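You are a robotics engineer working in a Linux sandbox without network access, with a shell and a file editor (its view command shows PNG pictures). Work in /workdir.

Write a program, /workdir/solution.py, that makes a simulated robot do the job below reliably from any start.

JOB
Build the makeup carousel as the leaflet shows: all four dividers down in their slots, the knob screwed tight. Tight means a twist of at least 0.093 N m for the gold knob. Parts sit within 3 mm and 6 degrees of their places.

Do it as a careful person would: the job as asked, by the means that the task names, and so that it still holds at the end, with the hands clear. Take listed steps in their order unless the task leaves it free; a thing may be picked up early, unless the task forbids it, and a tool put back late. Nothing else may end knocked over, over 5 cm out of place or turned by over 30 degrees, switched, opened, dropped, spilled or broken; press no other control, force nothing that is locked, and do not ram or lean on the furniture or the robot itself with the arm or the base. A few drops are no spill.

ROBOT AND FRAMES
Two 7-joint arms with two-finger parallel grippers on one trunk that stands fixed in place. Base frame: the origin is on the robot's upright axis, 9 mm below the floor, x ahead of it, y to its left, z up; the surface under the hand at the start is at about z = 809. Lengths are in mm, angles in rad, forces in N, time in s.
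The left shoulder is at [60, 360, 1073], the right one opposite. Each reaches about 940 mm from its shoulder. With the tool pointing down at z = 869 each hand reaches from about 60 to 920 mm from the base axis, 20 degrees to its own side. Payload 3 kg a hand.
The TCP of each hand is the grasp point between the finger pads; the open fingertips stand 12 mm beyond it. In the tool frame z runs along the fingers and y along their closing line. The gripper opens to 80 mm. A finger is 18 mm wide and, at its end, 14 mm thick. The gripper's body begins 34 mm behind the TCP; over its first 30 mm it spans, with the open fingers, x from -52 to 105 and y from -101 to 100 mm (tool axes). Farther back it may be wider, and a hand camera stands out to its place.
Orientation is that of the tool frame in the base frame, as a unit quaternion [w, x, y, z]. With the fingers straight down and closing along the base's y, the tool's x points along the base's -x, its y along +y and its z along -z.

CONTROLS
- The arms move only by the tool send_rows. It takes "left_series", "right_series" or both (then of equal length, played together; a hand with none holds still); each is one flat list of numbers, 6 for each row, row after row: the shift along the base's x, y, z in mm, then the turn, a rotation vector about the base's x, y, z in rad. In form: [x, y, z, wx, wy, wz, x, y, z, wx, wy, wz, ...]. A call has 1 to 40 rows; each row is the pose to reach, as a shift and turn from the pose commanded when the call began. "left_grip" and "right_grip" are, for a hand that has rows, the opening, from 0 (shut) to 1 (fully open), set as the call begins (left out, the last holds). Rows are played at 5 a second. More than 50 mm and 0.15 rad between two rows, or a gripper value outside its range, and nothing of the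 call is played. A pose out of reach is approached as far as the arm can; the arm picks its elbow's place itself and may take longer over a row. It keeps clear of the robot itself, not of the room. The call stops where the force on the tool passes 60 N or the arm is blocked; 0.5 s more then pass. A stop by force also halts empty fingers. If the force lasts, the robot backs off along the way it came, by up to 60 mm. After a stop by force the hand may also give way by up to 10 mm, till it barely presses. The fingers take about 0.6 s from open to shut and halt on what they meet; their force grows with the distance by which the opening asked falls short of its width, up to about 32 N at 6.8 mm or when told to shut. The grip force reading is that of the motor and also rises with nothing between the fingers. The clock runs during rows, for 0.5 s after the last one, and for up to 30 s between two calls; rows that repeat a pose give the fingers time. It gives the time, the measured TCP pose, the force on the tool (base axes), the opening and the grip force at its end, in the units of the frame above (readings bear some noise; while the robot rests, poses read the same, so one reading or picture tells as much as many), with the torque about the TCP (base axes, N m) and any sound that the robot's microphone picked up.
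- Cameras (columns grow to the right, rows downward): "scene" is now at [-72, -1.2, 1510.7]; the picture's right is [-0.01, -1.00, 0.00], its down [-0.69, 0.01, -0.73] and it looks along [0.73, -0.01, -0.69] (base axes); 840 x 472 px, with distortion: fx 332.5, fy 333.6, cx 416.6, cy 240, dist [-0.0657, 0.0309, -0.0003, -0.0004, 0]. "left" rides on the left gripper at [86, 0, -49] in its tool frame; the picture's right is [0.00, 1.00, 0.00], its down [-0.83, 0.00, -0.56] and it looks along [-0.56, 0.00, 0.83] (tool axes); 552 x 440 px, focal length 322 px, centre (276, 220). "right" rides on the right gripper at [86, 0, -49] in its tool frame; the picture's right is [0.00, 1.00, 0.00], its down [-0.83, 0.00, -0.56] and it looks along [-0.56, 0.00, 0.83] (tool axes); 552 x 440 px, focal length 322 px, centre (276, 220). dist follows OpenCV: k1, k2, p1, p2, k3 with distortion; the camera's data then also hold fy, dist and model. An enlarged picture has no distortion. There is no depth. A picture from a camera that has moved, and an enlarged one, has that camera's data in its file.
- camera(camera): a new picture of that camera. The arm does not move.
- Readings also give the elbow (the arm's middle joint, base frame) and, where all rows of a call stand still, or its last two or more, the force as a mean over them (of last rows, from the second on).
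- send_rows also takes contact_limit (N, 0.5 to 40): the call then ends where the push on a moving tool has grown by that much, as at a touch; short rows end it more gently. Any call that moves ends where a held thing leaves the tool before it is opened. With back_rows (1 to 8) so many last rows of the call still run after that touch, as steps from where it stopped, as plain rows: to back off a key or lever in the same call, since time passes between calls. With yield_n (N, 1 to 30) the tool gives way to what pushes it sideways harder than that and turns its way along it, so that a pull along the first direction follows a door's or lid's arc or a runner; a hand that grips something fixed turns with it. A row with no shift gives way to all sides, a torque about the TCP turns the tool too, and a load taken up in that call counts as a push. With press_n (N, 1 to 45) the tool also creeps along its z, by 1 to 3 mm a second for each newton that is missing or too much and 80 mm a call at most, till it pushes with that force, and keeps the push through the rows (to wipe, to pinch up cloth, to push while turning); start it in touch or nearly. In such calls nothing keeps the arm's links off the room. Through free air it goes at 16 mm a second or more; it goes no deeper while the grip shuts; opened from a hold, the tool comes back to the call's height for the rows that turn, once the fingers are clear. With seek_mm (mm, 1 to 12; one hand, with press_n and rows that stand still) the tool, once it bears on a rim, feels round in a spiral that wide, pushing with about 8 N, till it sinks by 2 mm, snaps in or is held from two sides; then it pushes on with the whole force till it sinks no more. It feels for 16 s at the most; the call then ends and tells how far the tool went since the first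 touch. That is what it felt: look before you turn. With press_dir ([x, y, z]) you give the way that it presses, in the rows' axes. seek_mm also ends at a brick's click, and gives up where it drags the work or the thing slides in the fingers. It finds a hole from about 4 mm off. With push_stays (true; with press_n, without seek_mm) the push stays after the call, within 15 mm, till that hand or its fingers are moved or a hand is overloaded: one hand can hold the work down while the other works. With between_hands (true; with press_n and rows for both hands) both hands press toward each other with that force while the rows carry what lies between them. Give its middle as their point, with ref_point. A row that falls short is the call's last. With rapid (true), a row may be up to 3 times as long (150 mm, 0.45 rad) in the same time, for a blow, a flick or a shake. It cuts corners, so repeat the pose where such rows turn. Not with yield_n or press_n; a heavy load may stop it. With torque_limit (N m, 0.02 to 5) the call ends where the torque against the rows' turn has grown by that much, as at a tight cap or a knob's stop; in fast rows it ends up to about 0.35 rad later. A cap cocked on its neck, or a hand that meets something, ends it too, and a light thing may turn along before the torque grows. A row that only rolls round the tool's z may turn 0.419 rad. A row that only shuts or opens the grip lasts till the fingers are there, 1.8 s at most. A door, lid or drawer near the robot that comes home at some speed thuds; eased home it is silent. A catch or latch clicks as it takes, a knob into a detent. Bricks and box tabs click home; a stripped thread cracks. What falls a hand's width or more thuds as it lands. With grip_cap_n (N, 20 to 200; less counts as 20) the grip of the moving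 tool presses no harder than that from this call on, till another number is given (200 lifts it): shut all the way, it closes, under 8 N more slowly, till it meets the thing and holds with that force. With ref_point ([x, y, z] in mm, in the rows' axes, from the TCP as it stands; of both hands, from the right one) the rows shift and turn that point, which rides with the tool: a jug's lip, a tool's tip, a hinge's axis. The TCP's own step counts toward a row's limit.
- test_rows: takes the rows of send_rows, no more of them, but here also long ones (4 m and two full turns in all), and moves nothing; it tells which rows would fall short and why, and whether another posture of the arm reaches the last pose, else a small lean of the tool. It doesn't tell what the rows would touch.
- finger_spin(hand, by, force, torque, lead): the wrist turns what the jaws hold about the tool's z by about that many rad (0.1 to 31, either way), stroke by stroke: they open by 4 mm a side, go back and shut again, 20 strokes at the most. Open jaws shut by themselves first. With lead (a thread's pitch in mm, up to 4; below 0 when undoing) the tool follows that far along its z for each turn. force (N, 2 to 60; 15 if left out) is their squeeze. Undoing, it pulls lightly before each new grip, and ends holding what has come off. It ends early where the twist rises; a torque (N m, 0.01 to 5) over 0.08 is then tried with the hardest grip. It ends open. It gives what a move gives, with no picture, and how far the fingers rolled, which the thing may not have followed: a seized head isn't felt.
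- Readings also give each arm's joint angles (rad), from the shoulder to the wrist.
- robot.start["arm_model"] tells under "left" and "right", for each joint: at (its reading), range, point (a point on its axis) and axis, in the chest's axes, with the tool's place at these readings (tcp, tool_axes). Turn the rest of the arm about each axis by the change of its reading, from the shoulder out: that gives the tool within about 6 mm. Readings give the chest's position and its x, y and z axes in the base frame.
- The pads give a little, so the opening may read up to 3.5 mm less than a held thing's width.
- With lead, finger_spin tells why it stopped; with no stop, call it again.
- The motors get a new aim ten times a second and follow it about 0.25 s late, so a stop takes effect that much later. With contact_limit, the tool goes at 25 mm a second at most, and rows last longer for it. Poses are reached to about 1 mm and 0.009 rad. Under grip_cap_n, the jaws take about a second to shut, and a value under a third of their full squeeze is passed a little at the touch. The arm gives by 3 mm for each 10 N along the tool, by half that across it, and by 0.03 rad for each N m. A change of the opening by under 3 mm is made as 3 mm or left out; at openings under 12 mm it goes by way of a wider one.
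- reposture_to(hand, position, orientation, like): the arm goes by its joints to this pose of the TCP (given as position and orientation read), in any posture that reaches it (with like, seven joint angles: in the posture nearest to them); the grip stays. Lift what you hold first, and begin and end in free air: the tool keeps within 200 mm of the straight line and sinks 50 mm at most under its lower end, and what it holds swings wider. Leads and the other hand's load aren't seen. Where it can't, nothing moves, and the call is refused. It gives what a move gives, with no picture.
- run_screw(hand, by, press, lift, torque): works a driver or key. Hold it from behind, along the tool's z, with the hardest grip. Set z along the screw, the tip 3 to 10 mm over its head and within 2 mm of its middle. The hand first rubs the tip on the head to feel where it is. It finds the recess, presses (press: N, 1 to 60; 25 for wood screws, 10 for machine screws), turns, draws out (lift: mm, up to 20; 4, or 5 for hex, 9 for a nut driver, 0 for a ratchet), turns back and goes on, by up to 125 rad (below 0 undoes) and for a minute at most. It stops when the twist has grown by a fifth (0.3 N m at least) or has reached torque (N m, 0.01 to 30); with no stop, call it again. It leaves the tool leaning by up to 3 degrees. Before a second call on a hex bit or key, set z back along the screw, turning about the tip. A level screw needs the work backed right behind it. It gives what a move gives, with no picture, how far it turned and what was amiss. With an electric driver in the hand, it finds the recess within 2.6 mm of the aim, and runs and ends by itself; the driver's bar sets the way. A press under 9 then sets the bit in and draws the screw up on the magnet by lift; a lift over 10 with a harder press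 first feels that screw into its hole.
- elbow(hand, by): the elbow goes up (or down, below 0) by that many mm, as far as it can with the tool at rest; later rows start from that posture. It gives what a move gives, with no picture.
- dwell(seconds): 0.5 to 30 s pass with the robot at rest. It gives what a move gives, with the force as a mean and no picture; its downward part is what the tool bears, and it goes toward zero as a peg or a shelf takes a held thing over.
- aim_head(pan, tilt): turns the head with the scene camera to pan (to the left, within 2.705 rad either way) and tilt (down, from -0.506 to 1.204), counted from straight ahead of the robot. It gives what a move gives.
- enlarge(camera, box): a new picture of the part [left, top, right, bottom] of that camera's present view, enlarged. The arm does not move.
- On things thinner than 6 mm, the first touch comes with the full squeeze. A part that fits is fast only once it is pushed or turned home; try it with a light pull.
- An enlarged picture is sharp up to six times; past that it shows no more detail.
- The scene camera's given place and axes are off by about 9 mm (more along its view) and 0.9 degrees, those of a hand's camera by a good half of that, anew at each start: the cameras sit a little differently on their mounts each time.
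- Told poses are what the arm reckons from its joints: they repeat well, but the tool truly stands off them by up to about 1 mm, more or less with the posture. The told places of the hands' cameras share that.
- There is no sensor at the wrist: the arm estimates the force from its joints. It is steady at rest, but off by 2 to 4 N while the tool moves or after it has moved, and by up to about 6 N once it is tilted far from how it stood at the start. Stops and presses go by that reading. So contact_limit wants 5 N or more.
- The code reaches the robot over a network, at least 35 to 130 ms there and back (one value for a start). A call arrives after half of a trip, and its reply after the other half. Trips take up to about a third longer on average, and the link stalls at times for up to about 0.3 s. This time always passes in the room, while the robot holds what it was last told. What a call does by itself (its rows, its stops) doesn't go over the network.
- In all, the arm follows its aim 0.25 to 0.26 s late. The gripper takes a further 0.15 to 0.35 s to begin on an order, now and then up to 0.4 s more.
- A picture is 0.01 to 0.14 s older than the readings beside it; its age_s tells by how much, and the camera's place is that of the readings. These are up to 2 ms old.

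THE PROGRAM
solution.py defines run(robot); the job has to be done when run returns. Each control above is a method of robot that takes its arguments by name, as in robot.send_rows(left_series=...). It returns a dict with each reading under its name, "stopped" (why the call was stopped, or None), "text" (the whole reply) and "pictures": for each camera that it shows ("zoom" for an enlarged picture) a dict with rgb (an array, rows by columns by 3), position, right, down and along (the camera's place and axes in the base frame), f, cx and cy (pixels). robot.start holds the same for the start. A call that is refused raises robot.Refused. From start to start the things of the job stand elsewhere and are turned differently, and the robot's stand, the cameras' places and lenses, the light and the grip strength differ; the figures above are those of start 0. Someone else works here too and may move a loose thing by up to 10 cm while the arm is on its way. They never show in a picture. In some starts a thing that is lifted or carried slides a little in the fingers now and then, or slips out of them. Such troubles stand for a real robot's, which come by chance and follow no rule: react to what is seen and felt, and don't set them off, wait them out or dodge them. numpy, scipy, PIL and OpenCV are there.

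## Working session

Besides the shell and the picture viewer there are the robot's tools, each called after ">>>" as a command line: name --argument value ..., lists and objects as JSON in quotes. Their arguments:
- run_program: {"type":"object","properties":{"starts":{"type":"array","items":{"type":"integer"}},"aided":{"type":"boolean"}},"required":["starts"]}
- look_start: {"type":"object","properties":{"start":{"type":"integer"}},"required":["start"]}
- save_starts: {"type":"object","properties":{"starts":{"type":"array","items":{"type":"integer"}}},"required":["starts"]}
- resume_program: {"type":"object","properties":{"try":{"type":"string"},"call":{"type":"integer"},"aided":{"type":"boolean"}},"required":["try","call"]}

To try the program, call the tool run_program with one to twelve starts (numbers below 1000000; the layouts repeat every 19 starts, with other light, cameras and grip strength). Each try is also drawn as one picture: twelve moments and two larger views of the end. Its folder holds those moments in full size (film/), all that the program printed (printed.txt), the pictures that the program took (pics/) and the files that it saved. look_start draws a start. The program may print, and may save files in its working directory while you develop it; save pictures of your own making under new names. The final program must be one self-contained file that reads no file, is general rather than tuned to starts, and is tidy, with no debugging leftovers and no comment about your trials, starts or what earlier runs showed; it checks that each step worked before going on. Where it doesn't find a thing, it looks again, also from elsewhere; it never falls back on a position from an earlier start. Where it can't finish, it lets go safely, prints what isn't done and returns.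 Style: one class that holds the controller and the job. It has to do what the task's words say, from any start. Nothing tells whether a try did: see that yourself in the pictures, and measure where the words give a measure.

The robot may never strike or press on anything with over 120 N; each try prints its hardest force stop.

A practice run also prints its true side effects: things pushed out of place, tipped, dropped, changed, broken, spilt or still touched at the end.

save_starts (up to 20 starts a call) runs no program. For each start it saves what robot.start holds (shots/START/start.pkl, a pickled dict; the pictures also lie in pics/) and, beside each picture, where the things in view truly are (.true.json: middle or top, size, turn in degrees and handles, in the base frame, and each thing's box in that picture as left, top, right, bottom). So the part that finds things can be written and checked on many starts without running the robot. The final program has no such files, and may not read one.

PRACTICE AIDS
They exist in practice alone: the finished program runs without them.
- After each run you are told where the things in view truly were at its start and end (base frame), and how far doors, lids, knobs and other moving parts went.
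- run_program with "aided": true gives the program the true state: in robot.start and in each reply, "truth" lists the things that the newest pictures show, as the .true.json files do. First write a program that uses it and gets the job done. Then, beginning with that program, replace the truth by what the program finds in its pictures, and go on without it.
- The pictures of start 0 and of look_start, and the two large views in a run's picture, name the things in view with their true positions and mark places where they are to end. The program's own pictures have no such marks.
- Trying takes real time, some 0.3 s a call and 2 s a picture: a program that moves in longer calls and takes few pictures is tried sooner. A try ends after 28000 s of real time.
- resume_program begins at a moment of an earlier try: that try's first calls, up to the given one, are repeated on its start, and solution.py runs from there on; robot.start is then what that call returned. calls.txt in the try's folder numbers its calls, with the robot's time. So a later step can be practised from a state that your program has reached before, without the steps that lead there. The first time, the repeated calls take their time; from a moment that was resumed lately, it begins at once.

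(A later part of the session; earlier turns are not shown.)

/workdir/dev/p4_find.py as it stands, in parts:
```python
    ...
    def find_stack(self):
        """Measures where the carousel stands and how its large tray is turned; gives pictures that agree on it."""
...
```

```bash
cd /workdir/dev; cat > sh.sh <<'E'
#!/bin/bash
# sh.sh RUN from to
awk -F/ -v a=$2 -v b=$3 '$1>=a && $1<=b' /workdir/runs/$1/log.txt | grep -v "reposture\|find_stack.*True 0.[789]\|confirm inspect" | sed 's/^\([0-9]*\)\/[0-9]* [0-9]*s */\1 /' | cut -c1-125
E
chmod +x sh.sh; echo == 12; ./sh.sh 019_start12 105 136; echo == 10; ./sh.sh 019_start10 335 410; echo == 8; ./sh.sh 019_start8 462 505; echo == 11; ./sh.sh 019_start11 478 520;  ./sh.sh 019_start11 575 605
```

```text
== 12
105 feel short 0.22 [-0.2, 2.0, -0.1] 
109 confirm find_stack large tray True 0.67 2 err [1.3, 1.8, -1.2] tilt 0/0
115 confirm measure_grip divider True 0.77 3 err [-0.0, 0.7, 0.1] tilt 0/0
115 grip [4.08, 0.05, 6.28] d [12.93, 0.02, -15.33] [-0.02, 0.76, 0.4] 2.9
115 #### divider: the right hand cannot fit it as it is held
117 feel short 3.46 [0.8, -0.6, -0.4] STOP
125 inspect divider False [-159.93, -10.98, -24.95]
128 confirm take_stock divider False 0.07 3 
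128 confirm take_stock plate True 0.67 3 err [-5.2, 0.6, 1.5] tilt 1/7
129 choose divider right final False cost 0.67 open 72.34 [652.28, 7.41, 814.75, 0.01, 0.01, 2.1] cpu 7.17
132 confirm sight divider True 0.96 1 err [-0.8, 0.2, -0.3] tilt 90/90
134 feel short 1.12 [0.5, -1.7, 1.6] 
136 #### divider: the other hand cannot take it as it is held
== 10
341 inspect divider True [0.24, 0.73, -0.53]
348 choose spacer right final True cost 0.01 open 39.44 [471.99, -415.07, 848.69, -0.61, 0.36, 1.04] cpu 1.3
351 confirm sight spacer True 0.89 1 err [0.1, 1.0, -1.7] tilt 0/0
353 feel short 0.67 [-0.3, 0.1, 0.0] 
363 confirm measure_grip spacer True 0.72 3 err [-3.5, 12.7, 4.2] tilt 17/0
363 grip [-14.65, 0.58, -0.27] d [-7.78, 0.06, -11.86] [-0.01, 17.45, -0.05] 22.4
368 confirm measure_grip spacer True 0.76 3 err [-0.1, -0.2, -0.2] tilt 15/17
368 grip [-6.83, 0.24, 12.24] d [7.82, -0.34, 12.51] [0.13, -15.26, 0.05] 22.4
373 confirm measure_grip spacer True 0.77 3 err [-5.5, 12.2, 3.4] tilt 14/2
373 grip [-15.24, 0.34, 0.99] d [-8.41, 0.1, -11.25] [-0.03, 13.59, -0.1] 22.4
378 confirm measure_grip spacer True 0.79 3 err [-0.6, -0.4, 0.1] tilt 16/16
378 grip [-7.27, 0.26, 11.91] d [7.97, -0.08, 10.92] [-0.16, -16.1, -0.13] 22.4
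378 #### spacer: it cannot be lined up
380 feel short 2.49 [-1.3, -1.9, 5.8] 
388 inspect spacer False [-63.96, 119.73, -71.08]
392 choose spacer right final True cost 0.02 open 39.44 [532.33, 38.05, 848.11, -0.36, -0.62, 2.62] cpu 1.3
395 confirm sight spacer True 0.79 1 err [-0.6, 0.5, -1.3] tilt 0/0
397 feel short 0.17 [-0.8, -0.4, 0.8] 
401 confirm find_stack large tray False 0.46 2 
405 confirm find_stack large tray False 0.28 2 
405 #### spacer: the carousel is not to be seen
407 feel short 2.76 [-1.6, -0.6, 6.0] 
== 8
463 confirm centre_on knob True 0.71 3 err [-0.1, 0.0, -0.2] tilt 0/0
464 left -0.46
465 finger_spin the twist at the wrist rose to the torque asked for
468 confirm centre_on knob True 0.74 3 err [-0.2, 0.5, -0.2] tilt 0/0
469 left -0.49
474 feel short 0.83 [-2.3, 0.6, 2.7] 
477 confirm centre_on knob True 0.76 2 err [-0.1, -0.0, -0.4] tilt 0/0
478 left -0.63
479 finger_spin None
481 confirm centre_on knob True 0.73 2 err [0.1, 0.1, -0.2] tilt 0/0
482 left -0.43
483 finger_spin None
485 confirm centre_on knob True 0.77 2 err [0.6, 0.1, 0.0] tilt 0/0
486 left -0.22
487 finger_spin None
488 #### knob: it does not come tight
499 inspect knob False [-0.11, 0.07, -1.33]
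502 confirm take_stock knob False 0.39 3 
502 confirm take_stock knob False 0.46 3 
== 11
483 choose plate right final True cost 0.04 open 42.59 [698.82, -444.81, 820.95, 0.0, 0.01, 0.76] cpu 0.8
486 confirm sight plate True 0.97 1 err [-0.6, -0.2, 0.4] tilt 0/0
488 feel short 1.41 [-2.0, 0.8, 1.1] STOP
498 confirm measure_grip plate True 0.75 3 err [-0.6, -0.4, 0.7] tilt 0/0
498 grip [1.11, -0.02, 9.02] d [0.29, 0.04, -1.69] [-0.12, 0.21, 0.0] 23.8
500 feel short 14.96 [-5.5, 0.9, 1.4] STOP
506 confirm measure_grip plate True 0.74 3 err [0.4, -0.4, 0.9] tilt 0/0
506 grip [1.19, 0.03, 8.97] d [0.07, 0.04, -0.05] [-0.08, 0.02, 0.0] 23.8
508 feel short 14.71 [-4.1, 0.2, -1.3] STOP
514 confirm measure_grip plate True 0.73 3 err [-0.1, 0.5, 0.6] tilt 0/1
514 grip [1.43, 0.17, 8.72] d [0.24, 0.14, -0.26] [-0.04, -0.03, 0.01] 23.8
517 feel short 15.73 [-3.6, 1.0, 1.9] STOP
518 #### plate: it does not go in
520 feel short 5.28 [-1.8, 1.1, -0.1] STOP
578 inspect plate False [11.03, 161.49, -131.48]
582 choose plate right final True cost 0.12 open 42.59 [638.68, 43.53, 823.41, 0.0, 0.0, 0.79] cpu 0.86
585 confirm sight plate True 0.95 1 err [-0.4, -0.6, 0.5] tilt 0/0
587 feel short 1.43 [-2.5, 0.9, 4.0] 
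591 confirm find_stack large tray True 0.69 2 err [1.6, -0.1, -2.4] tilt 0/0
596 confirm measure_grip plate True 0.73 3 err [-0.1, 0.1, 0.4] tilt 0/0
596 grip [-0.16, 0.22, 8.91] d [-0.55, 0.37, -1.91] [-0.3, 0.18, -0.02] 23.8
598 feel short 15.23 [-3.8, 1.1, 0.9] STOP
604 confirm measure_grip plate True 0.73 3 err [0.4, 0.1, 0.3] tilt 1/1
604 grip [0.01, 0.23, 8.94] d [0.17, 0.01, 0.02] [0.07, 0.08, -0.0] 23.8
```

```bash
cd /workdir/dev && wc -l p*.py && cat p1_head.py
```

```text
  320 p1_head.py
  309 p2_see.py
  188 p3_arm.py
  217 p4_find.py
  165 p5_plan.py
  358 p6_job.py
   30 prof.py
 1587 total
"""Builds the makeup carousel: bearing, large tray, four dividers, spacer, small tray, plate, knob.

Lengths are in mm, angles in rad, poses are 4 x 4 matrices. A part's frame has its origin in the
middle of its underside and z up. The kit's shapes are given at nominal size; its true size and all
places are measured by fitting the shapes' edges to the pictures.
"""
import itertools
from types import SimpleNamespace

import cv2
import numpy as np
from scipy.optimize import least_squares
from scipy.spatial import cKDTree
from scipy.spatial.distance import cdist
from scipy.spatial.transform import Rotation

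PI = np.pi
SIDE = {"left": 1, "right": -1}
OTHER = {"left": "right", "right": "left"}

# Round parts: half of the cross-section as (radius, height), and the circles that show as edges.
PROFILE = {
    "foot": [(0, 0), (57.5, 0), (57.5, 9.7), (54.5, 12.6), (6.6, 12.6), (6.6, 150.4), (4.7, 152.3),
             (3.7, 152.3), (3.7, 162.5), (2.8, 163.6), (0, 163.6)],
    "bearing": [(7.2, 0), (23.1, 0), (23.1, 8.2), (22.2, 8.8), (8.7, 8.8), (7.2, 7.3)],
    "large tray": [(7.2, 0), (76.6, 0), (76.6, 26.4), (73.2, 26.4), (73.2, 3), (13.4, 3), (13.4, 46.7),
                   (12.7, 47.4), (8, 47.4), (7.2, 46.7)],
    "spacer": [(7.2, 0), (11.5, 0), (11.5, 38.4), (8.7, 38.6), (7.2, 37.1)],
    "small tray": [(7.2, 0), (53.8, 0), (53.8, 19.1), (50.2, 19.1), (50.2, 3), (13.4, 3), (13.4, 26.4),
                   (12.7, 27.1), (8, 27.1), (7.2, 26.4)],
    "plate": [(7.2, 0), (49.8, 0), (49.8, 3.6), (13.4, 3.8), (13.4, 15.1), (8, 15.4), (7.2, 14.5)],
    "knob": [(4, 0), (10.5, 0), (10.5, 15.4), (15.4, 15.4), (15.4, 26.8), (10.5, 30.7), (0, 30.7),
             (0, 12), (4, 12)],
}
CIRCLES = {
    "foot": [(57.5, 9.7), (57.5, 0.5), (2.8, 163.6)],
    "bearing": [(23.1, 8.2), (23.1, 5.3), (7.2, 7.3)],
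    "large tray": [(76.6, 26.4), (73.2, 26), (76.6, 0.5), (13.4, 46.7), (7.2, 46.7)],
    "spacer": [(11.5, 38.4), (7.2, 37.1), (11.5, 0.2), (7.2, 0.2)],
    "small tray": [(53.8, 19.1), (50.2, 18.8), (53.8, 0.5), (13.4, 26.4), (7.2, 26.4)],
    "plate": [(49.8, 3.6), (49.8, 0.3), (13.4, 15.1), (7.2, 14.5)],
    "knob": [(15.4, 26.8), (10.5, 30.7), (15.4, 15.4), (10.5, 0.2), (4, 0.2)],
}
COLOUR = {"foot": "white", "bearing": "grey", "large tray": "white", "spacer": "gold", "small tray": "white",
          "plate": "pink", "knob": "gold", "divider": "pink", "board": "slate"}
SLATE = (89, 80, 80)
ORDER = ["foot", "bearing", "large tray", *["divider"] * 4, "spacer", "small tray", "plate", "knob"]
# Height of each part's underside over the foot's underside in the finished carousel.
SEAT = {"bearing": 12.6, "large tray": 21.4, "divider": 25.5, "spacer": 69.2, "small tray": 107.9,
        "plate": 135.0, "knob": 152.3}
DIVIDER = [(-28, 0), (28, 0), (29, 2), (29, 36), (24, 44), (-24, 44), (-29, 36), (-29, 2)]  # x, z
HEIGHT = {kind: max(z for _, z in outline) for kind, outline in {**PROFILE, "divider": DIVIDER}.items()}
SLOT_RADIUS = 43.3
# Angles by which the parts that can fall over are tipped on a level top, and anywhere else.
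RESTING = {"divider": (0, PI / 2), "spacer": (0, PI / 2), "knob": (0, 1.26, PI / 2, PI)}
TUMBLED = {"divider": (np.linspace(0, 1.4, 7), np.linspace(0, PI, 15)), "spacer": (np.linspace(0, PI / 2, 8),),
           "knob": (np.linspace(0, PI, 15),)}
# Where round parts are held: the pads' lowest level, their middle, their highest level, and the width.
HOLDS = {"bearing": [(0.5, 5, 60, 46.2)], "large tray": [(38.4, 44, 99, 26.8)], "small tray": [(6, 21, 60, 26.8)],
         "plate": [(4.8, 11, 60, 26.8)], "spacer": [(0, 30, 60, 23), (-9, 8, 60, 23)],
         "knob": [(0, 22, 60, 30.8), (-30, 7, 14.4, 21)]}
# Parts that go far down the rod are held at a lean, so that the rod passes beside the palm.
LEAN = {"bearing": -0.72, "large tray": -0.72, "spacer": -0.72}
PITCH, TORQUE = 1.25, 0.15  # of the knob's thread; N m, well over what counts as tight
TOLERANCE, ATTEMPTS = 2.6, 14
LIKELY, SURE = 0.6, 0.68  # scores of a match between a shape and pictures

# The board in its own frame, whose origin is the middle of its top, and the room that is kept clear
# behind it. Boxes are (x from, x to, y from, y to, z from, z to).
BOARD = (112, 410.5, 7.5)  # half depth, half length, thickness
STANDS = [(-57.5 + 46 * i, 335) for i in range(4)]
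RAILS = [(x + side - 3.5, x + side + 3.5, y - 24, y + 24, 0, 11) for x, y in STANDS for side in (-5.3, 5.3)]
KEEP_CLEAR = [(150, 215, -335, -255, 0, 95), (150, 185, 245, 315, 0, 80), (160, 240, -560, -335, 0, 30),
              (280, 280, -760, 760, 0, 350)]
LEAFLET = ((112, 215, 0), (305, 215, 270))  # lower and upper left corner

# The hand in its tool frame.
HAND_BOXES = [(-15, 15, -98, 98, -44, -34), (-21, 21, -104, 104, -100, -44), (-52, -29, -20, 20, -80, -37),
              (76, 106, -13, 13, -72, -38), (62, 78, -7, 7, -78, -60), (48, 62, -7, 7, -84, -67),
              (21, 48, -7, 7, -96, -73), (-40, 40, -40, 40, -150, -100), (-50, 50, -50, 50, -270, -150)]
FINGER_BOXES = [(-8.7, 8.7, 0, 14.3, -5.5, 12.4), (-10, 10, 8.5, 21, -19, -5.5), (-11, 11, 12, 27, -34, -19)]
FINGER_EDGES = [((6.4, 41, 11.4), (6.4, 52, 11.4)), ((8.75, 49.5, -5), (8.75, 49.5, 8.5)),
                ((8.75, 54.3, -5), (8.75, 54.3, 8.5)), ((8, 48.5, -5.5), (-8, 48.5, -5.5)),
                ((-8.6, 40.5, -5.5), (-8.6, 47.5, -5.5)), ((-8.7, 40, -5), (-8.7, 40, 0.5))]
SHOULDER = (60, 360, 1073)
ARM_LENGTH, ARM_RADIUS, WRIST_OFFSET, WRIST_BACK = 711, 62, 88, 207


class CarouselBuilder:
    """The controller of the arms and cameras, and the job."""

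    def __init__(self, robot):
        self.robot = robot
        self.state = dict(robot.start)
        self.scale = 1.0
        self.shapes = {kind: self.make_shape(kind) for kind in [*COLOUR, "ribs", "fingers"]}
        self.camera_error = {camera: np.eye(4) for camera in ("left", "right", "scene")}
        self.tint = {camera: self.hues(np.array(SLATE)) for camera in self.camera_error}
        self.mount = {}
        self.board, *self.parts = [SimpleNamespace(kind=kind, pose=np.eye(4), seen=False, fitted=False, hand=None,
                                                   grip=None, width=0, tried=[]) for kind in ["board", *ORDER]]
        self.foot, self.tray = self.parts[0], self.parts[2]
        self.fixtures = np.zeros((0, 3))
        self.held = None
        self.rest_joints = {}
        self.tight = False

    # ---------------------------------------------------------------- geometry

    @staticmethod
    def shift(x=0.0, y=0.0, z=0.0):
        pose = np.eye(4)
        pose[:3, 3] = x, y, z
        return pose

    @staticmethod
    def turn(x=0.0, y=0.0, z=0.0):
        pose = np.eye(4)
        pose[:3, :3] = cv2.Rodrigues(np.array([x, y, z], float))[0]
        return pose

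    @staticmethod
    def rotvec(pose):
        return Rotation.from_matrix(pose[:3, :3]).as_rotvec()

    @staticmethod
    def outward(pose, points):
        """Points given in a pose's frame, in the frame that the pose is given in."""
        return np.asarray(points) @ pose[:3, :3].T + pose[:3, 3]

    @staticmethod
    def inward(pose, points):
        return (np.asarray(points) - pose[:3, 3]) @ pose[:3, :3]

    @staticmethod
    def unit(vectors):
        return vectors / (np.linalg.norm(vectors, axis=-1, keepdims=True) + 1e-12)

    @staticmethod
    def wrap(angle, period=2 * PI):
        return (angle + period / 2) % period - period / 2

    @staticmethod
    def grid(*axes):
        return np.stack(np.meshgrid(*axes, indexing="ij"), -1).reshape(-1, len(axes)).astype(float)

    @staticmethod
    def around(count):
        return np.arange(count) * 2 * PI / count

    def swing(self, axis):
        """The least turn that takes straight up to this axis."""
        sideways = np.array([-axis[1], axis[0] + 1e-9, 0])
        return self.turn(*self.unit(sideways) * np.arccos(np.clip(axis[2], -1, 1)))

    def yaw(self, pose):
        level = self.swing(pose[:3, 2]).T @ pose
        return np.arctan2(level[1, 0], level[0, 0])

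    def tool(self, yaw=0.0, lean=0.0):
        """Fingers down, the camera looking toward yaw; a lean above 0 lowers the camera's side."""
        return self.turn(z=yaw) @ self.turn(y=PI - lean)

    def apart(self, a, b):
        """Distance and angle between two poses."""
        return np.linalg.norm(a[:3, 3] - b[:3, 3]), np.linalg.norm(self.rotvec(a[:3, :3].T @ b[:3, :3]))

    # ---------------------------------------------------------------- shapes

    def along_lines(self, lines, spacing):
        """Points with their tangents, as rows of six numbers."""
        rows = [np.zeros((0, 6))]
        for a, b in np.array(lines, float).reshape(-1, 2, 3):
            count = max(1, round(np.linalg.norm(b - a) / spacing))
            points = a + np.outer((np.arange(count) + 0.5) / count, b - a)
            rows.append(np.c_[points, np.tile(self.unit(b - a), (count, 1))])
        return np.vstack(rows)

    def along_circle(self, radius, z):
        angle = self.around(int(14 + 0.8 * radius))
        cos, sin = np.cos(angle), np.sin(angle)
        return np.c_[radius * cos, radius * sin, z + 0 * cos, -sin, cos, 0 * cos]

    @staticmethod
    def board_outline():
        x, y, _ = BOARD
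        return [((side, -y, 0), (side, y, 0)) for side in (-x, x)] + [((-x, end, 0), (x, end, 0)) for end in (-y, y)]

    def make_shape(self, kind):
        """A thing's sharp edges, its round walls, points on its skin, and what it fills."""
        shape = SimpleNamespace(walls=[], skin=np.zeros((0, 3)), section=None, boxes=[])
        if kind in PROFILE:
            profile = np.array(PROFILE[kind])
            sides = list(zip(profile, np.roll(profile, -1, 0)))
            shape.edges = np.vstack([self.along_circle(*circle) for circle in CIRCLES[kind]])
            shape.walls = [(a[0], a[1], b[1]) for a, b in sides if a[0] == b[0] and b[1] > a[1] + 5]
            rings = self.along_lines([((*a, 0), (*b, 0)) for a, b in sides if a[0] + b[0] > 0], 4)
            shape.skin = np.array([(r * np.cos(a), r * np.sin(a), z) for r, z in rings[:, :2]
                                   for a in self.around(int(4 + 1.4 * r))])
            section = cv2.fillPoly(np.zeros((700, 340), np.uint8), [np.rint(profile * 4 + (0, 4)).astype(np.int32)], 1)
            shape.section = cv2.erode(section, np.ones((5, 5), np.uint8)) > 0
        elif kind == "divider":
            corners = list(zip(DIVIDER, DIVIDER[1:] + DIVIDER[:1]))
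            rims = self.along_lines([((a[0], y, a[1]), (b[0], y, b[1])) for a, b in corners for y in (-1.3, 1.3)], 2.5)
            across = self.along_lines([((x, -0.9, z), (x, 0.9, z)) for x, z in DIVIDER[2:]], 0.6)
            faces = self.grid(np.linspace(-25, 25, 17), (-1.3, 1.3), np.linspace(3, 40, 13))
            shape.edges, shape.skin = np.vstack([rims, across]), np.vstack([faces, rims[::2, :3]])
            shape.boxes = [(-28.7, 28.7, -1.1, 1.1, 0.3, 36), (-24, 24, -1.1, 1.1, 36, 43.7)]
        elif kind == "ribs":
            lines = [line for end, root, top in ((66.5, 73, 25.5), (18.7, 13.4, 36.5)) for y in (-4.9, -2, 2, 4.9)
                     for line in (((end, y, 6), (end, y, top)), ((end, y, top), (root, y, top)))]
            shape.edges = np.vstack([self.along_lines(self.outward(self.turn(z=a), lines), 2) for a in self.around(4)])
            shape.section = self.make_shape("large tray").section
            for a, y, (near, far, top) in itertools.product(self.around(4), (-3.45, 3.45),
                                                            ((66.8, 74, 26), (12, 18.4, 37))):
                ends = self.outward(self.turn(z=a), [(near, y - 1.2, 0), (far, y + 1.2, top)])
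                shape.boxes.append(np.sort(ends, 0).T.ravel())
        elif kind == "board":
            x, y, _ = BOARD
            outline = self.board_outline()
            shape.edges = np.vstack([self.along_lines(outline[:2], 24), self.along_lines(outline[2:], 9)])
            shape.skin = self.grid((12 - x, -60, x - 12), np.linspace(12 - y, y - 12, 16), [0])
            shape.boxes = RAILS
        else:
            shape.edges = self.along_lines([FINGER_EDGES, np.multiply(FINGER_EDGES, (1, -1, 1))], 1.5)
        return shape

    def size(self, kind):
        return 1.0 if kind == "fingers" else self.scale

    def skin(self, kind, pose):
        return self.outward(pose, self.shapes[kind].skin * self.scale)

    def middle(self, kind, pose):
        return self.outward(pose, (0, 0, HEIGHT.get(kind, 0) * self.scale / 2))

    def flip(self, kind):
        """The change of pose that stands a part on its head."""
        return self.shift(z=HEIGHT[kind] * self.scale) @ self.turn(x=PI)

    def radius(self, kind):
        """Radius of a ball round a thing's middle that holds it."""
        outline = np.array(PROFILE.get(kind, DIVIDER if kind == "divider" else [(BOARD[1], 0)]))
        return np.hypot(outline[:, 0], outline[:, 1] - outline[:, 1].max() / 2).max() * self.scale

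    def box_points(self, boxes, spacing):
        return np.vstack([self.grid(*[np.linspace(a, b, 1 + int(np.ceil((b - a) / spacing)))
                                      for a, b in np.reshape(box, (3, 2))]) for box in boxes])

    @staticmethod
    def box_distance(boxes, points):
        """Distance from each point to the nearest box; below 0 inside."""
        nearest = np.full(points.shape[:-1], np.inf)
        for box in np.asarray(boxes, float):
            beyond = np.maximum(box[::2] - points, points - box[1::2])
            inside = np.minimum(beyond.max(-1), 0)
            nearest = np.minimum(nearest, np.linalg.norm(np.maximum(beyond, 0), axis=-1) + inside)
        return nearest

    @staticmethod
    def boxes_hide(boxes, points, eye):
        boxes = np.array(boxes, float).reshape(-1, 1, 3, 2)
        crossings = np.sort((boxes - points[..., None]) / (eye - points + 1e-9)[..., None], -1)
        housing = 1 - 45 / np.linalg.norm(eye - points, axis=1)
        return (np.maximum(crossings[..., 0].max(-1), 0) < np.minimum(crossings[..., 1].min(-1), housing)).any(0)

    def ball_hides(self, centre, radius, points, eye):
        rays, lengths = self.unit(points - eye), np.linalg.norm(points - eye, axis=1)
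        nearest = eye + rays * np.clip(rays @ (centre - eye), 0, lengths)[:, None]
        return np.linalg.norm(nearest - centre, axis=1) < radius

    def hides(self, kind, points, eye):
        """Which points a shape hides from an eye; all in the shape's own frame."""
        shape = self.shapes[kind]
        hidden = self.boxes_hide(shape.boxes, points, eye)
        if shape.section is not None:
            rays = points[:, None] + self.unit(eye - points)[:, None] * np.r_[1:8, 8:190:2.5][:, None]
            rows = np.clip(rays[..., 2] * 4 + 4.5, 0, 699).astype(int)
            columns = np.clip(np.hypot(rays[..., 0], rays[..., 1]) * 4 + 0.5, 0, 339).astype(int)
            hidden |= shape.section[rows, columns].any(1)
        return hidden

    @staticmethod
    def finger_boxes(opening):
        boxes = np.add(FINGER_BOXES, (0, 0, opening / 2, opening / 2, 0, 0))
        return np.vstack([boxes, boxes[:, [0, 1, 3, 2, 4, 5]] * (1, 1, -1, -1, 1, 1)])

    def covered(self, points, picture, cover):
        """Which points lie behind the arms or the given things in a picture."""
        eye = picture.pose[:3, 3]
        hidden = np.zeros(len(points), bool)
        for hand, (pose, opening) in picture.hands.items():
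            boxes = [*HAND_BOXES, *self.finger_boxes(opening)]
            hidden |= self.boxes_hide(boxes, self.inward(pose, points), self.inward(pose, eye))
            for centre in self.forearm(hand, pose):
                hidden |= self.ball_hides(centre, ARM_RADIUS, points, eye)
        for thing in cover:
            pose = picture.hands[thing.hand][0] @ thing.grip if thing.hand else thing.pose
            behind = self.ball_hides(self.middle(thing.kind, pose), self.radius(thing.kind), points, eye) & ~hidden
            if behind.any():
                hidden[behind] = self.hides(thing.kind, self.inward(pose, points[behind]) / self.scale,
                                            self.inward(pose, eye) / self.scale)
        return hidden

    def appearance(self, kind, pose, picture, cover=None):
        """Edge points, their tangents and skin points that a picture should show of a thing at a pose."""
        shape, size = self.shapes[kind], self.size(kind)
        eye = self.inward(pose, picture.pose[:3, 3]) / size
        bearing, off_axis = np.arctan2(eye[1], eye[0]), np.hypot(eye[0], eye[1])
        flanks = [[(r * np.cos(a), r * np.sin(a), z) for z in heights] for r, *heights in shape.walls
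                  if off_axis > 1.3 * r for a in bearing + np.arccos(r / off_axis) * np.array([-1, 1])]
        edges = np.vstack([shape.edges, self.along_lines(flanks, 3)])
        local = np.vstack([edges[:, :3], shape.skin[::1 + len(shape.skin) // 70]])
        points = self.outward(pose, local * size)
        shown = ~self.hides(kind, local, eye)
        if cover is not None:
            shown &= ~self.covered(points, picture, cover)
        count = len(edges)
        return points[:count][shown[:count]], edges[shown[:count], 3:] @ pose[:3, :3].T, points[count:][shown[count:]]
```

```bash
cd /workdir/dev && cat p6_job.py
```

```text
    # ---------------------------------------------------------------- taking and letting go

    def shut_on(self, hand, part, width):
        self.set_opening(hand, 0)
        if not 0.8 * width - 1 < self.opening(hand) < 1.1 * width + 1.5:
            raise RuntimeError("the fingers did not close on it")

    def hold(self, hand, part):
        self.held, part.hand, part.width = part, hand, self.opening(hand)
        part.grip = np.linalg.inv(self.pose(hand)) @ part.pose

    def let_go(self):
        part, hand = self.held, self.held.hand
        self.held = part.hand = None
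        self.set_opening(hand, part.width + 12)

    def on_rod(self, part):
        x, y, z = self.inward(self.foot.pose, part.pose[:3, 3])
        return np.hypot(x, y) < 4 and z < HEIGHT["foot"] * self.scale - 1.5

    def drag(self, part):
        """Pins a part that cannot be grasped under the fingertips, and slides it toward open ground."""
        skin, middle = self.skin(part.kind, part.pose), self.middle(part.kind, part.pose)
        columns = cKDTree(skin[:, :2]).query_ball_point(skin[::1 + len(skin) // 30, :2], 9)
        spots = [np.r_[skin[near, :2].mean(0), skin[near, 2].max()] for near in columns]
        pins = [(hand, self.fingertips(spot, yaw, lean), np.linalg.norm(spot - middle) / 30 + abs(lean) / 2)
                for hand in SIDE for spot in spots for yaw in self.around(12) for lean in (0, 0.4, -0.4, 0.8, -0.8)]
        pins = sorted(pins, key=lambda pin: pin[2] + self.strain(*pin[:2]))
        points = {hand: self.obstacles(hand, part) for hand in SIDE}
        for way in self.slides(part, points["left"])[:6]:
            for hand, pose, _ in pins:
                goals = [self.shift(z=90) @ pose, self.shift(z=20) @ pose, pose, self.shift(*way / 2) @ pose,
                         self.shift(*way) @ pose]
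                if (all(self.strain(hand, goal) < 1 and self.clearance(hand, goal, 0, points[hand]) > 3 for goal in goals)
                        and self.in_reach(hand, goals)):
                    self.set_opening(hand, 0)
                    self.travel(hand, goals[1])
                    self.feel(hand, self.shift(z=-4) @ pose, force=6, step=2.5)
                    self.follow({hand: [self.shift(*way) @ self.pose(hand)]}, 5, press_n=8, press_dir=[0, 0, -1])
                    part.pose = self.shift(*way) @ part.pose
                    return
        raise RuntimeError("no hand can get at it")

    def pick(self, part, choice):
        """Takes a part where it lies."""
        hand, hold = choice.hand, choice.symmetry @ choice.grasp.pose
        part.tried.append(part.pose @ hold)
        self.set_opening(hand, choice.opening)
        self.travel(hand, self.backed_off(part.pose @ hold, 60))
        self.sight(hand, part)
        if not self.can_take(part, choice):
            raise RuntimeError("there is less room round it than it seemed")
        goal = part.pose @ hold
        self.move(hand, self.backed_off(goal, 45), self.backed_off(goal, 28), step=12)
        if self.feel(hand, goal) > 4:
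            raise RuntimeError("something is in the fingers' way")
        self.shut_on(hand, part, choice.grasp.width)
        part.pose = part.pose @ choice.symmetry
        self.hold(hand, part)
        if not self.on_rod(part):
            self.move(hand, self.shift(z=28) @ goal, step=7)

    def hold_out(self, part):
        """Brings the held part to where the other hand can take it ready to be fitted; gives that hand's way."""
        giver, hand, hold = part.hand, OTHER[part.hand], np.linalg.inv(part.grip)
        points = self.obstacles(giver)
        options = [option for taker in self.takers(part.kind, hold, part.width)[:6] for option in self.meetings(part, taker)]
        for _, taker, pose in sorted(options, key=lambda option: option[0])[:150]:
            way = [pose @ taker.symmetry @ taker.grasp.pose @ self.shift(z=z) for z in (-150, -70, 12)]
            way_back = [pose @ hold @ self.shift(z=z) for z in (0, -70, -130)]
            if (all(self.clearance(side, goal, 60, points) > 20 for side, goals in ((hand, way), (giver, way_back))
                    for goal in goals)
                    and self.in_reach(giver, way_back) and "at its end" not in self.rehearse(hand, way)):
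                self.travel(giver, pose @ hold)
                route = self.route(hand, way[0])
                if route and self.in_reach(hand, route + way):
                    return taker
        raise RuntimeError("the other hand cannot take it as it is held")

    def hand_over(self, part):
        """Passes a part to the other hand."""
        giver, hand, taker = part.hand, OTHER[part.hand], self.hold_out(part)
        self.set_opening(hand, taker.opening)
        self.measure_grip(part, self.look_all(self.middle(part.kind, part.pose), self.radius(part.kind) + 14))
        hold = taker.symmetry @ taker.grasp.pose
        self.travel(hand, part.pose @ hold @ self.shift(z=-150))
        self.move(hand, part.pose @ hold @ self.shift(z=-50), step=15)
        self.sight(hand, part)
        goal = part.pose @ hold
        part.grip = np.linalg.inv(self.pose(giver)) @ part.pose
        self.settle(hand, goal @ self.shift(z=-28))
        if self.feel(hand, goal) > 3:
            raise RuntimeError("the hands are in each other's way")
        self.shut_on(hand, part, taker.grasp.width)
        part.pose = part.pose @ taker.symmetry
        self.hold(hand, part)
        self.set_opening(giver, self.opening(giver) + 10)
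        self.move(giver, self.pose(giver) @ self.shift(z=-130), step=10)
        self.park(giver)

    def put_down(self, part):
        goal = self.free_place(part) @ np.linalg.inv(part.grip)
        self.travel(part.hand, self.shift(z=20) @ goal)
        self.feel(part.hand, self.shift(z=-3) @ goal, force=7, step=2.5)
        self.let_go()

    def withdraw(self):
        """Frees both hands and takes them to where they wait."""
        busy = self.held.hand if self.held else None
        for hand in SIDE:
            if hand != busy and self.apart(self.pose(hand), self.lookout(hand))[0] > 10:
                if self.opening(hand) > 1:
                    self.set_opening(hand, self.opening(hand) + 5)
                meeting = self.apart(self.pose(hand), self.pose(OTHER[hand]))[0] < 140
                pose = self.pose(hand)
                self.follow({hand: [pose @ self.shift(z=-90) if meeting else self.backed_off(pose, 30)]}, 10)
        for hand in SIDE:
            if hand != busy:
                self.park(hand)
        if busy:
            self.put_down(self.held)
            self.withdraw()

    # ---------------------------------------------------------------- fitting

    def best_seat(self, part, over):
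        """The seat that the hand with a part reaches most easily."""
        hand, kind, hold, points = part.hand, part.kind, np.linalg.inv(part.grip), self.obstacles(part.hand)
        lowest = np.eye(4) if kind == "divider" else over @ self.shift(z=-20)
        for seat in sorted(self.seats(kind), key=lambda seat: self.seat_strain(hand, kind, seat, hold)
                           + 0.15 * self.apart(seat, part.pose)[1]):
            if (self.seat_strain(hand, kind, seat, hold) < 1
                    and self.clearance(hand, seat @ lowest @ hold, part.width + 12, points) > 0.5
                    and self.in_reach(hand, [self.shift(z=8) @ seat @ over @ hold, seat @ lowest @ hold])):
                return seat
        raise RuntimeError(f"the {hand} hand cannot fit it as it is held")

    def line_up(self, part):
        """Brings the held part right over its seat; gives the seat."""
        hand, over = part.hand, self.shift(-2 * (part.kind == "divider"), 0, self.entry(part.kind))
        for _ in range(4):
            seat = self.best_seat(part, over)
            goal, away = self.shift(z=8) @ seat @ over @ np.linalg.inv(part.grip), (part.pose - seat @ over)[:3, 3]
            if np.linalg.norm(away[:2]) > 170:
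                low_way = self.route(hand, self.shift(*150 * self.unit(away[:2]), away[2]) @ goal)
                if low_way and self.strain(hand, low_way[-1]) < 1:
                    self.move(hand, *low_way)
            self.travel(hand, goal)
            self.measure_grip(part, self.find_stack())
            seat = min(self.seats(part.kind), key=lambda pose: self.apart(pose, part.pose)[1])
            goal = seat @ over @ np.linalg.inv(part.grip)
            if np.all(np.less(self.apart(goal, self.pose(hand)), (18, 0.15))):
                self.settle(hand, goal)
                return seat
        raise RuntimeError("it cannot be lined up")

    def insert(self, part, lower):
        """Lines the held part up and lowers it, anew if it catches; gives its seat."""
        self.find_stack()
        for _ in range(3):
            seat = self.line_up(part)
            start = self.pose(part.hand)
            if lower(part, seat):
                return seat
            self.move(part.hand, self.shift(z=8) @ start, step=8)
        raise RuntimeError("it does not go in")

    def lower_ring(self, ring, seat):
        """Slips a ring down the rod as far as the hand can follow it; tells whether it went on."""
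        hand, start, points = ring.hand, self.pose(ring.hand), self.obstacles(ring.hand)
        way = np.arange(0, (ring.pose - seat)[2, 3] + 1, 1.5)
        free = itertools.takewhile(lambda depth: self.gap(self.shift(z=-depth) @ start, ring.width + 12, points) > 0.5, way)
        goal = self.shift(z=-max(free, default=0)) @ start
        for _ in range(3):
            short = self.feel(hand, goal, force=11)
            threaded = self.inward(self.foot.pose, ring.pose[:3, 3])[2] < (SEAT["knob"] - 8) * self.scale
            if short < 8 or not threaded:
                break
        return threaded

    def lower_divider(self, divider, seat):
        """Sets a divider into the hub's slot, then down into both; tells whether it went in."""
        hold = np.linalg.inv(divider.grip)
        return all(self.feel(divider.hand, seat @ self.shift(x, 0, z * self.scale) @ hold, step=step) < 5
                   for x, z, step in ((-2, 32, 3), (0, 28, 1.5), (0, -2, 3)))

    def lower_knob(self, knob, seat):
        """Sets the knob on the end of the thread; tells whether it went on."""
        self.feel(knob.hand, self.shift(z=4) @ seat @ np.linalg.inv(knob.grip), force=6, step=1.5)
        return self.on_rod(knob)

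    def thread(self, ring):
        """Lets a ring go as far down the rod as it may be."""
        if self.on_rod(ring):
            self.lower_ring(ring, self.seats(ring.kind)[0])
        else:
            self.insert(ring, self.lower_ring)
        self.let_go()

    def slot_in(self, divider):
        seat = self.insert(divider, self.lower_divider)
        slots = [slot for slot in self.seats("divider") if self.apart(slot, seat)[0] > 20]
        if slots:
            self.bring_round(divider.hand, slots)
        self.let_go()

    def bring_round(self, hand, slots):
        """Turns the tray by the divider in a hand, till a free slot lies handy for the hand at the stands."""
        start, axis = self.shift(z=1.5) @ self.pose(hand), self.shift(*self.tray.pose[:3, 3])
        fetcher = self.nearer_hand(self.outward(self.board.pose, (*STANDS[0], 0)))
        points, hold, options = self.obstacles(hand, *self.parts[2:7]), self.grasps("divider")[0].pose, [(2, [])]

        def effort(side, pose):
            return self.strain(side, pose) if self.clearance(side, pose, 16, points) > 1 else 1

        for step in (-0.07, 0.07):
            turns = [axis @ self.turn(z=step * n) @ np.linalg.inv(axis) for n in range(45)]
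            for n, turn in enumerate(itertools.takewhile(lambda turn: effort(hand, turn @ start) < 0.8, turns)):
                options.append((min(effort(fetcher, turn @ slot @ hold) for slot in slots) + 0.003 * n, turns[:n + 1]))
        _, turns = min(options, key=lambda option: option[0])
        if len(turns) > 1:
            self.play({hand: [turn @ start for turn in turns]})
            self.turn_tray_to(turns[-1] @ self.tray.pose)

    def centre_on(self, hand, knob):
        """Brings the open fingers round the knob on the rod; tells how far the knob is from its seat."""
        pictures = self.look_all(self.middle("knob", knob.pose), 36)
        guesses = self.search("knob", [knob.pose], (6, 6, 8), pictures, 1.0, count=2, cover=self.others(knob))
        if not self.confirm(knob, guesses, pictures, (2, 2, 2, 0, 0, 0), least=0.5, first=2.5):
            knob.seen = False
            raise RuntimeError("it is not on the rod")
        grasp = next(grasp for grasp in self.grasps("knob") if grasp.final)
        self.settle(hand, self.shift(*(knob.pose @ grasp.pose)[:3, 3]) @ self.tool(self.unfold(hand, self.pose(hand))[5]))
        return knob.pose[2, 3] - self.seats("knob")[0][2, 3]

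    def steady(self, hand):
        """Presses on a divider with shut fingers, so that the foot does not turn with the knob; gives the way back."""
        knob_hand = self.pose(OTHER[hand])
        swept = [self.hand_skin(knob_hand @ self.turn(z=angle), 40) for angle in self.around(16)]
        points = np.vstack([self.obstacles(hand, *self.parts[3:7]), *swept])
        poses = []
        for divider in self.parts[3:7]:
            inward = self.unit((self.tray.pose - divider.pose)[:3, 3] * (1, 1, 0))
            spot = self.outward(divider.pose, (0, 0, HEIGHT["divider"] * self.scale)) - 9 * inward
            poses += [self.fingertips(spot, np.arctan2(inward[1], inward[0]) + skew, 0.95) for skew in (0, -0.4, 0.4)]
        outside = self.slack_yaw(hand, self.foot.pose[:3, 3])
        for pose in sorted(poses, key=lambda pose: abs(self.unfold(hand, pose)[5] - outside)):
            way = [self.shift(z=8) @ pose @ self.shift(z=-back) for back in (130, 60, 0)]
            if (all(self.strain(hand, goal) < 1 and self.clearance(hand, goal, 0, points) > 2 for goal in [*way, pose])
                    and self.in_reach(hand, [*way, pose])):
                self.set_opening(hand, 0)
                self.travel(hand, way[0])
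                self.move(hand, way[2], step=12)
                self.feel(hand, self.shift(z=-3) @ pose, force=6, step=1.5)
                self.call("send_rows", **{hand + "_series": [0.0] * 30}, press_n=10, press_dir=[0, 0, -1], push_stays=True)
                return way[::-1]
        return [self.pose(hand)]

    def screw(self, knob):
        """Spins the knob down the thread, then tightens it while the other hand holds the carousel."""
        hand = knob.hand
        if not self.on_rod(knob):
            self.insert(knob, self.lower_knob)
        self.held = knob.hand = None
        for _ in range(8):
            stopped = self.call("finger_spin", hand=hand, by=12, force=15, torque=0.06, lead=PITCH)
            left = self.centre_on(hand, knob)
            if stopped:
                break
        if left > TOLERANCE:
            self.call("finger_spin", hand=hand, by=-6, lead=-PITCH)
            raise RuntimeError("it does not run down the thread")
        way_back = self.steady(OTHER[hand])
        for _ in range(3):
            if not self.tight:
                self.centre_on(hand, knob)
                stopped = self.call("finger_spin", hand=hand, by=3, force=30, torque=TORQUE, lead=PITCH)
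                self.tight = "torque asked for" in (stopped or "")
        self.follow({OTHER[hand]: way_back}, 10)
        if not self.tight:
            raise RuntimeError("it does not come tight")

    # ---------------------------------------------------------------- the job

    def inspect(self, part, pictures):
        """Whether a part sits in its place in the carousel."""
        kind = part.kind
        seats = self.seats(kind)[:4 if kind == "divider" else 1]
        freedom = (1, 1, 3, 0.03, 0.03, 0.03)
        guesses = self.search(kind, [seat @ self.shift(z=self.entry(kind) / 2) for seat in seats],
                              (0, 0, self.entry(kind) / 2), pictures, 1.0, count=2)
        if not self.confirm(part, seats + guesses, pictures, freedom, first=2.5):
            return False
        part.seen = True
        if part is self.tray:
            part.pose = self.fit_ribs(part.pose, pictures, self.others(part))
        distance = min(self.apart(part.pose, seat)[0] for seat in seats)
        return distance < TOLERANCE and part.pose[2, 2] > np.cos(0.08) and (kind != "knob" or self.tight)

    def find_kit(self):
        """Surveys the counter, each time from other places, till the board and the foot are found."""
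        for attempt in range(4):
            try:
                return self.survey(attempt)
            except RuntimeError as mishap:
                print(f"survey: {mishap}")
        raise RuntimeError("the kit could not be found")

    def add(self, part):
        """Fits one part, starting afresh after each mishap."""
        fit = {"divider": self.slot_in, "knob": self.screw}.get(part.kind, self.thread)
        for _ in range(ATTEMPTS):
            try:
                self.withdraw()
                pictures = self.find_stack()
                if part.tried and self.inspect(part, pictures):
                    part.fitted = True
                    return
                lost = part.tried and not part.seen
                pictures = self.take_stock()
                if lost or not part.seen:
                    self.hunt(part, pictures)
                choice = self.choose(part)
                if choice is None:
                    self.drag(part)
                    continue
                self.pick(part, choice)
                if not choice.grasp.final:
                    self.hand_over(part)
                fit(part)
            except (RuntimeError, self.robot.Refused) as mishap:
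                print(f"{part.kind}: {mishap}")
        raise RuntimeError(f"the {part.kind} could not be fitted")

    def give_up(self):
        """Leaves the hands empty and, if they can get there, clear of the work."""
        for _ in range(2):
            try:
                return self.withdraw()
            except (RuntimeError, self.robot.Refused):
                if self.held:
                    self.feel(self.held.hand, self.shift(z=-300) @ self.pose(self.held.hand), step=8)
                    self.let_go()

    def build(self):
        try:
            self.find_kit()
            for part in self.parts[1:]:
                self.add(part)
            print("The carousel is built and its knob is tight.")
        except (RuntimeError, self.robot.Refused) as mishap:
            missing = ", ".join(part.kind for part in self.parts if not part.fitted)
            print(f"Stopped: {mishap}. Not done: {missing}.")
            self.give_up()


def run(robot):
    CarouselBuilder(robot).build()
```

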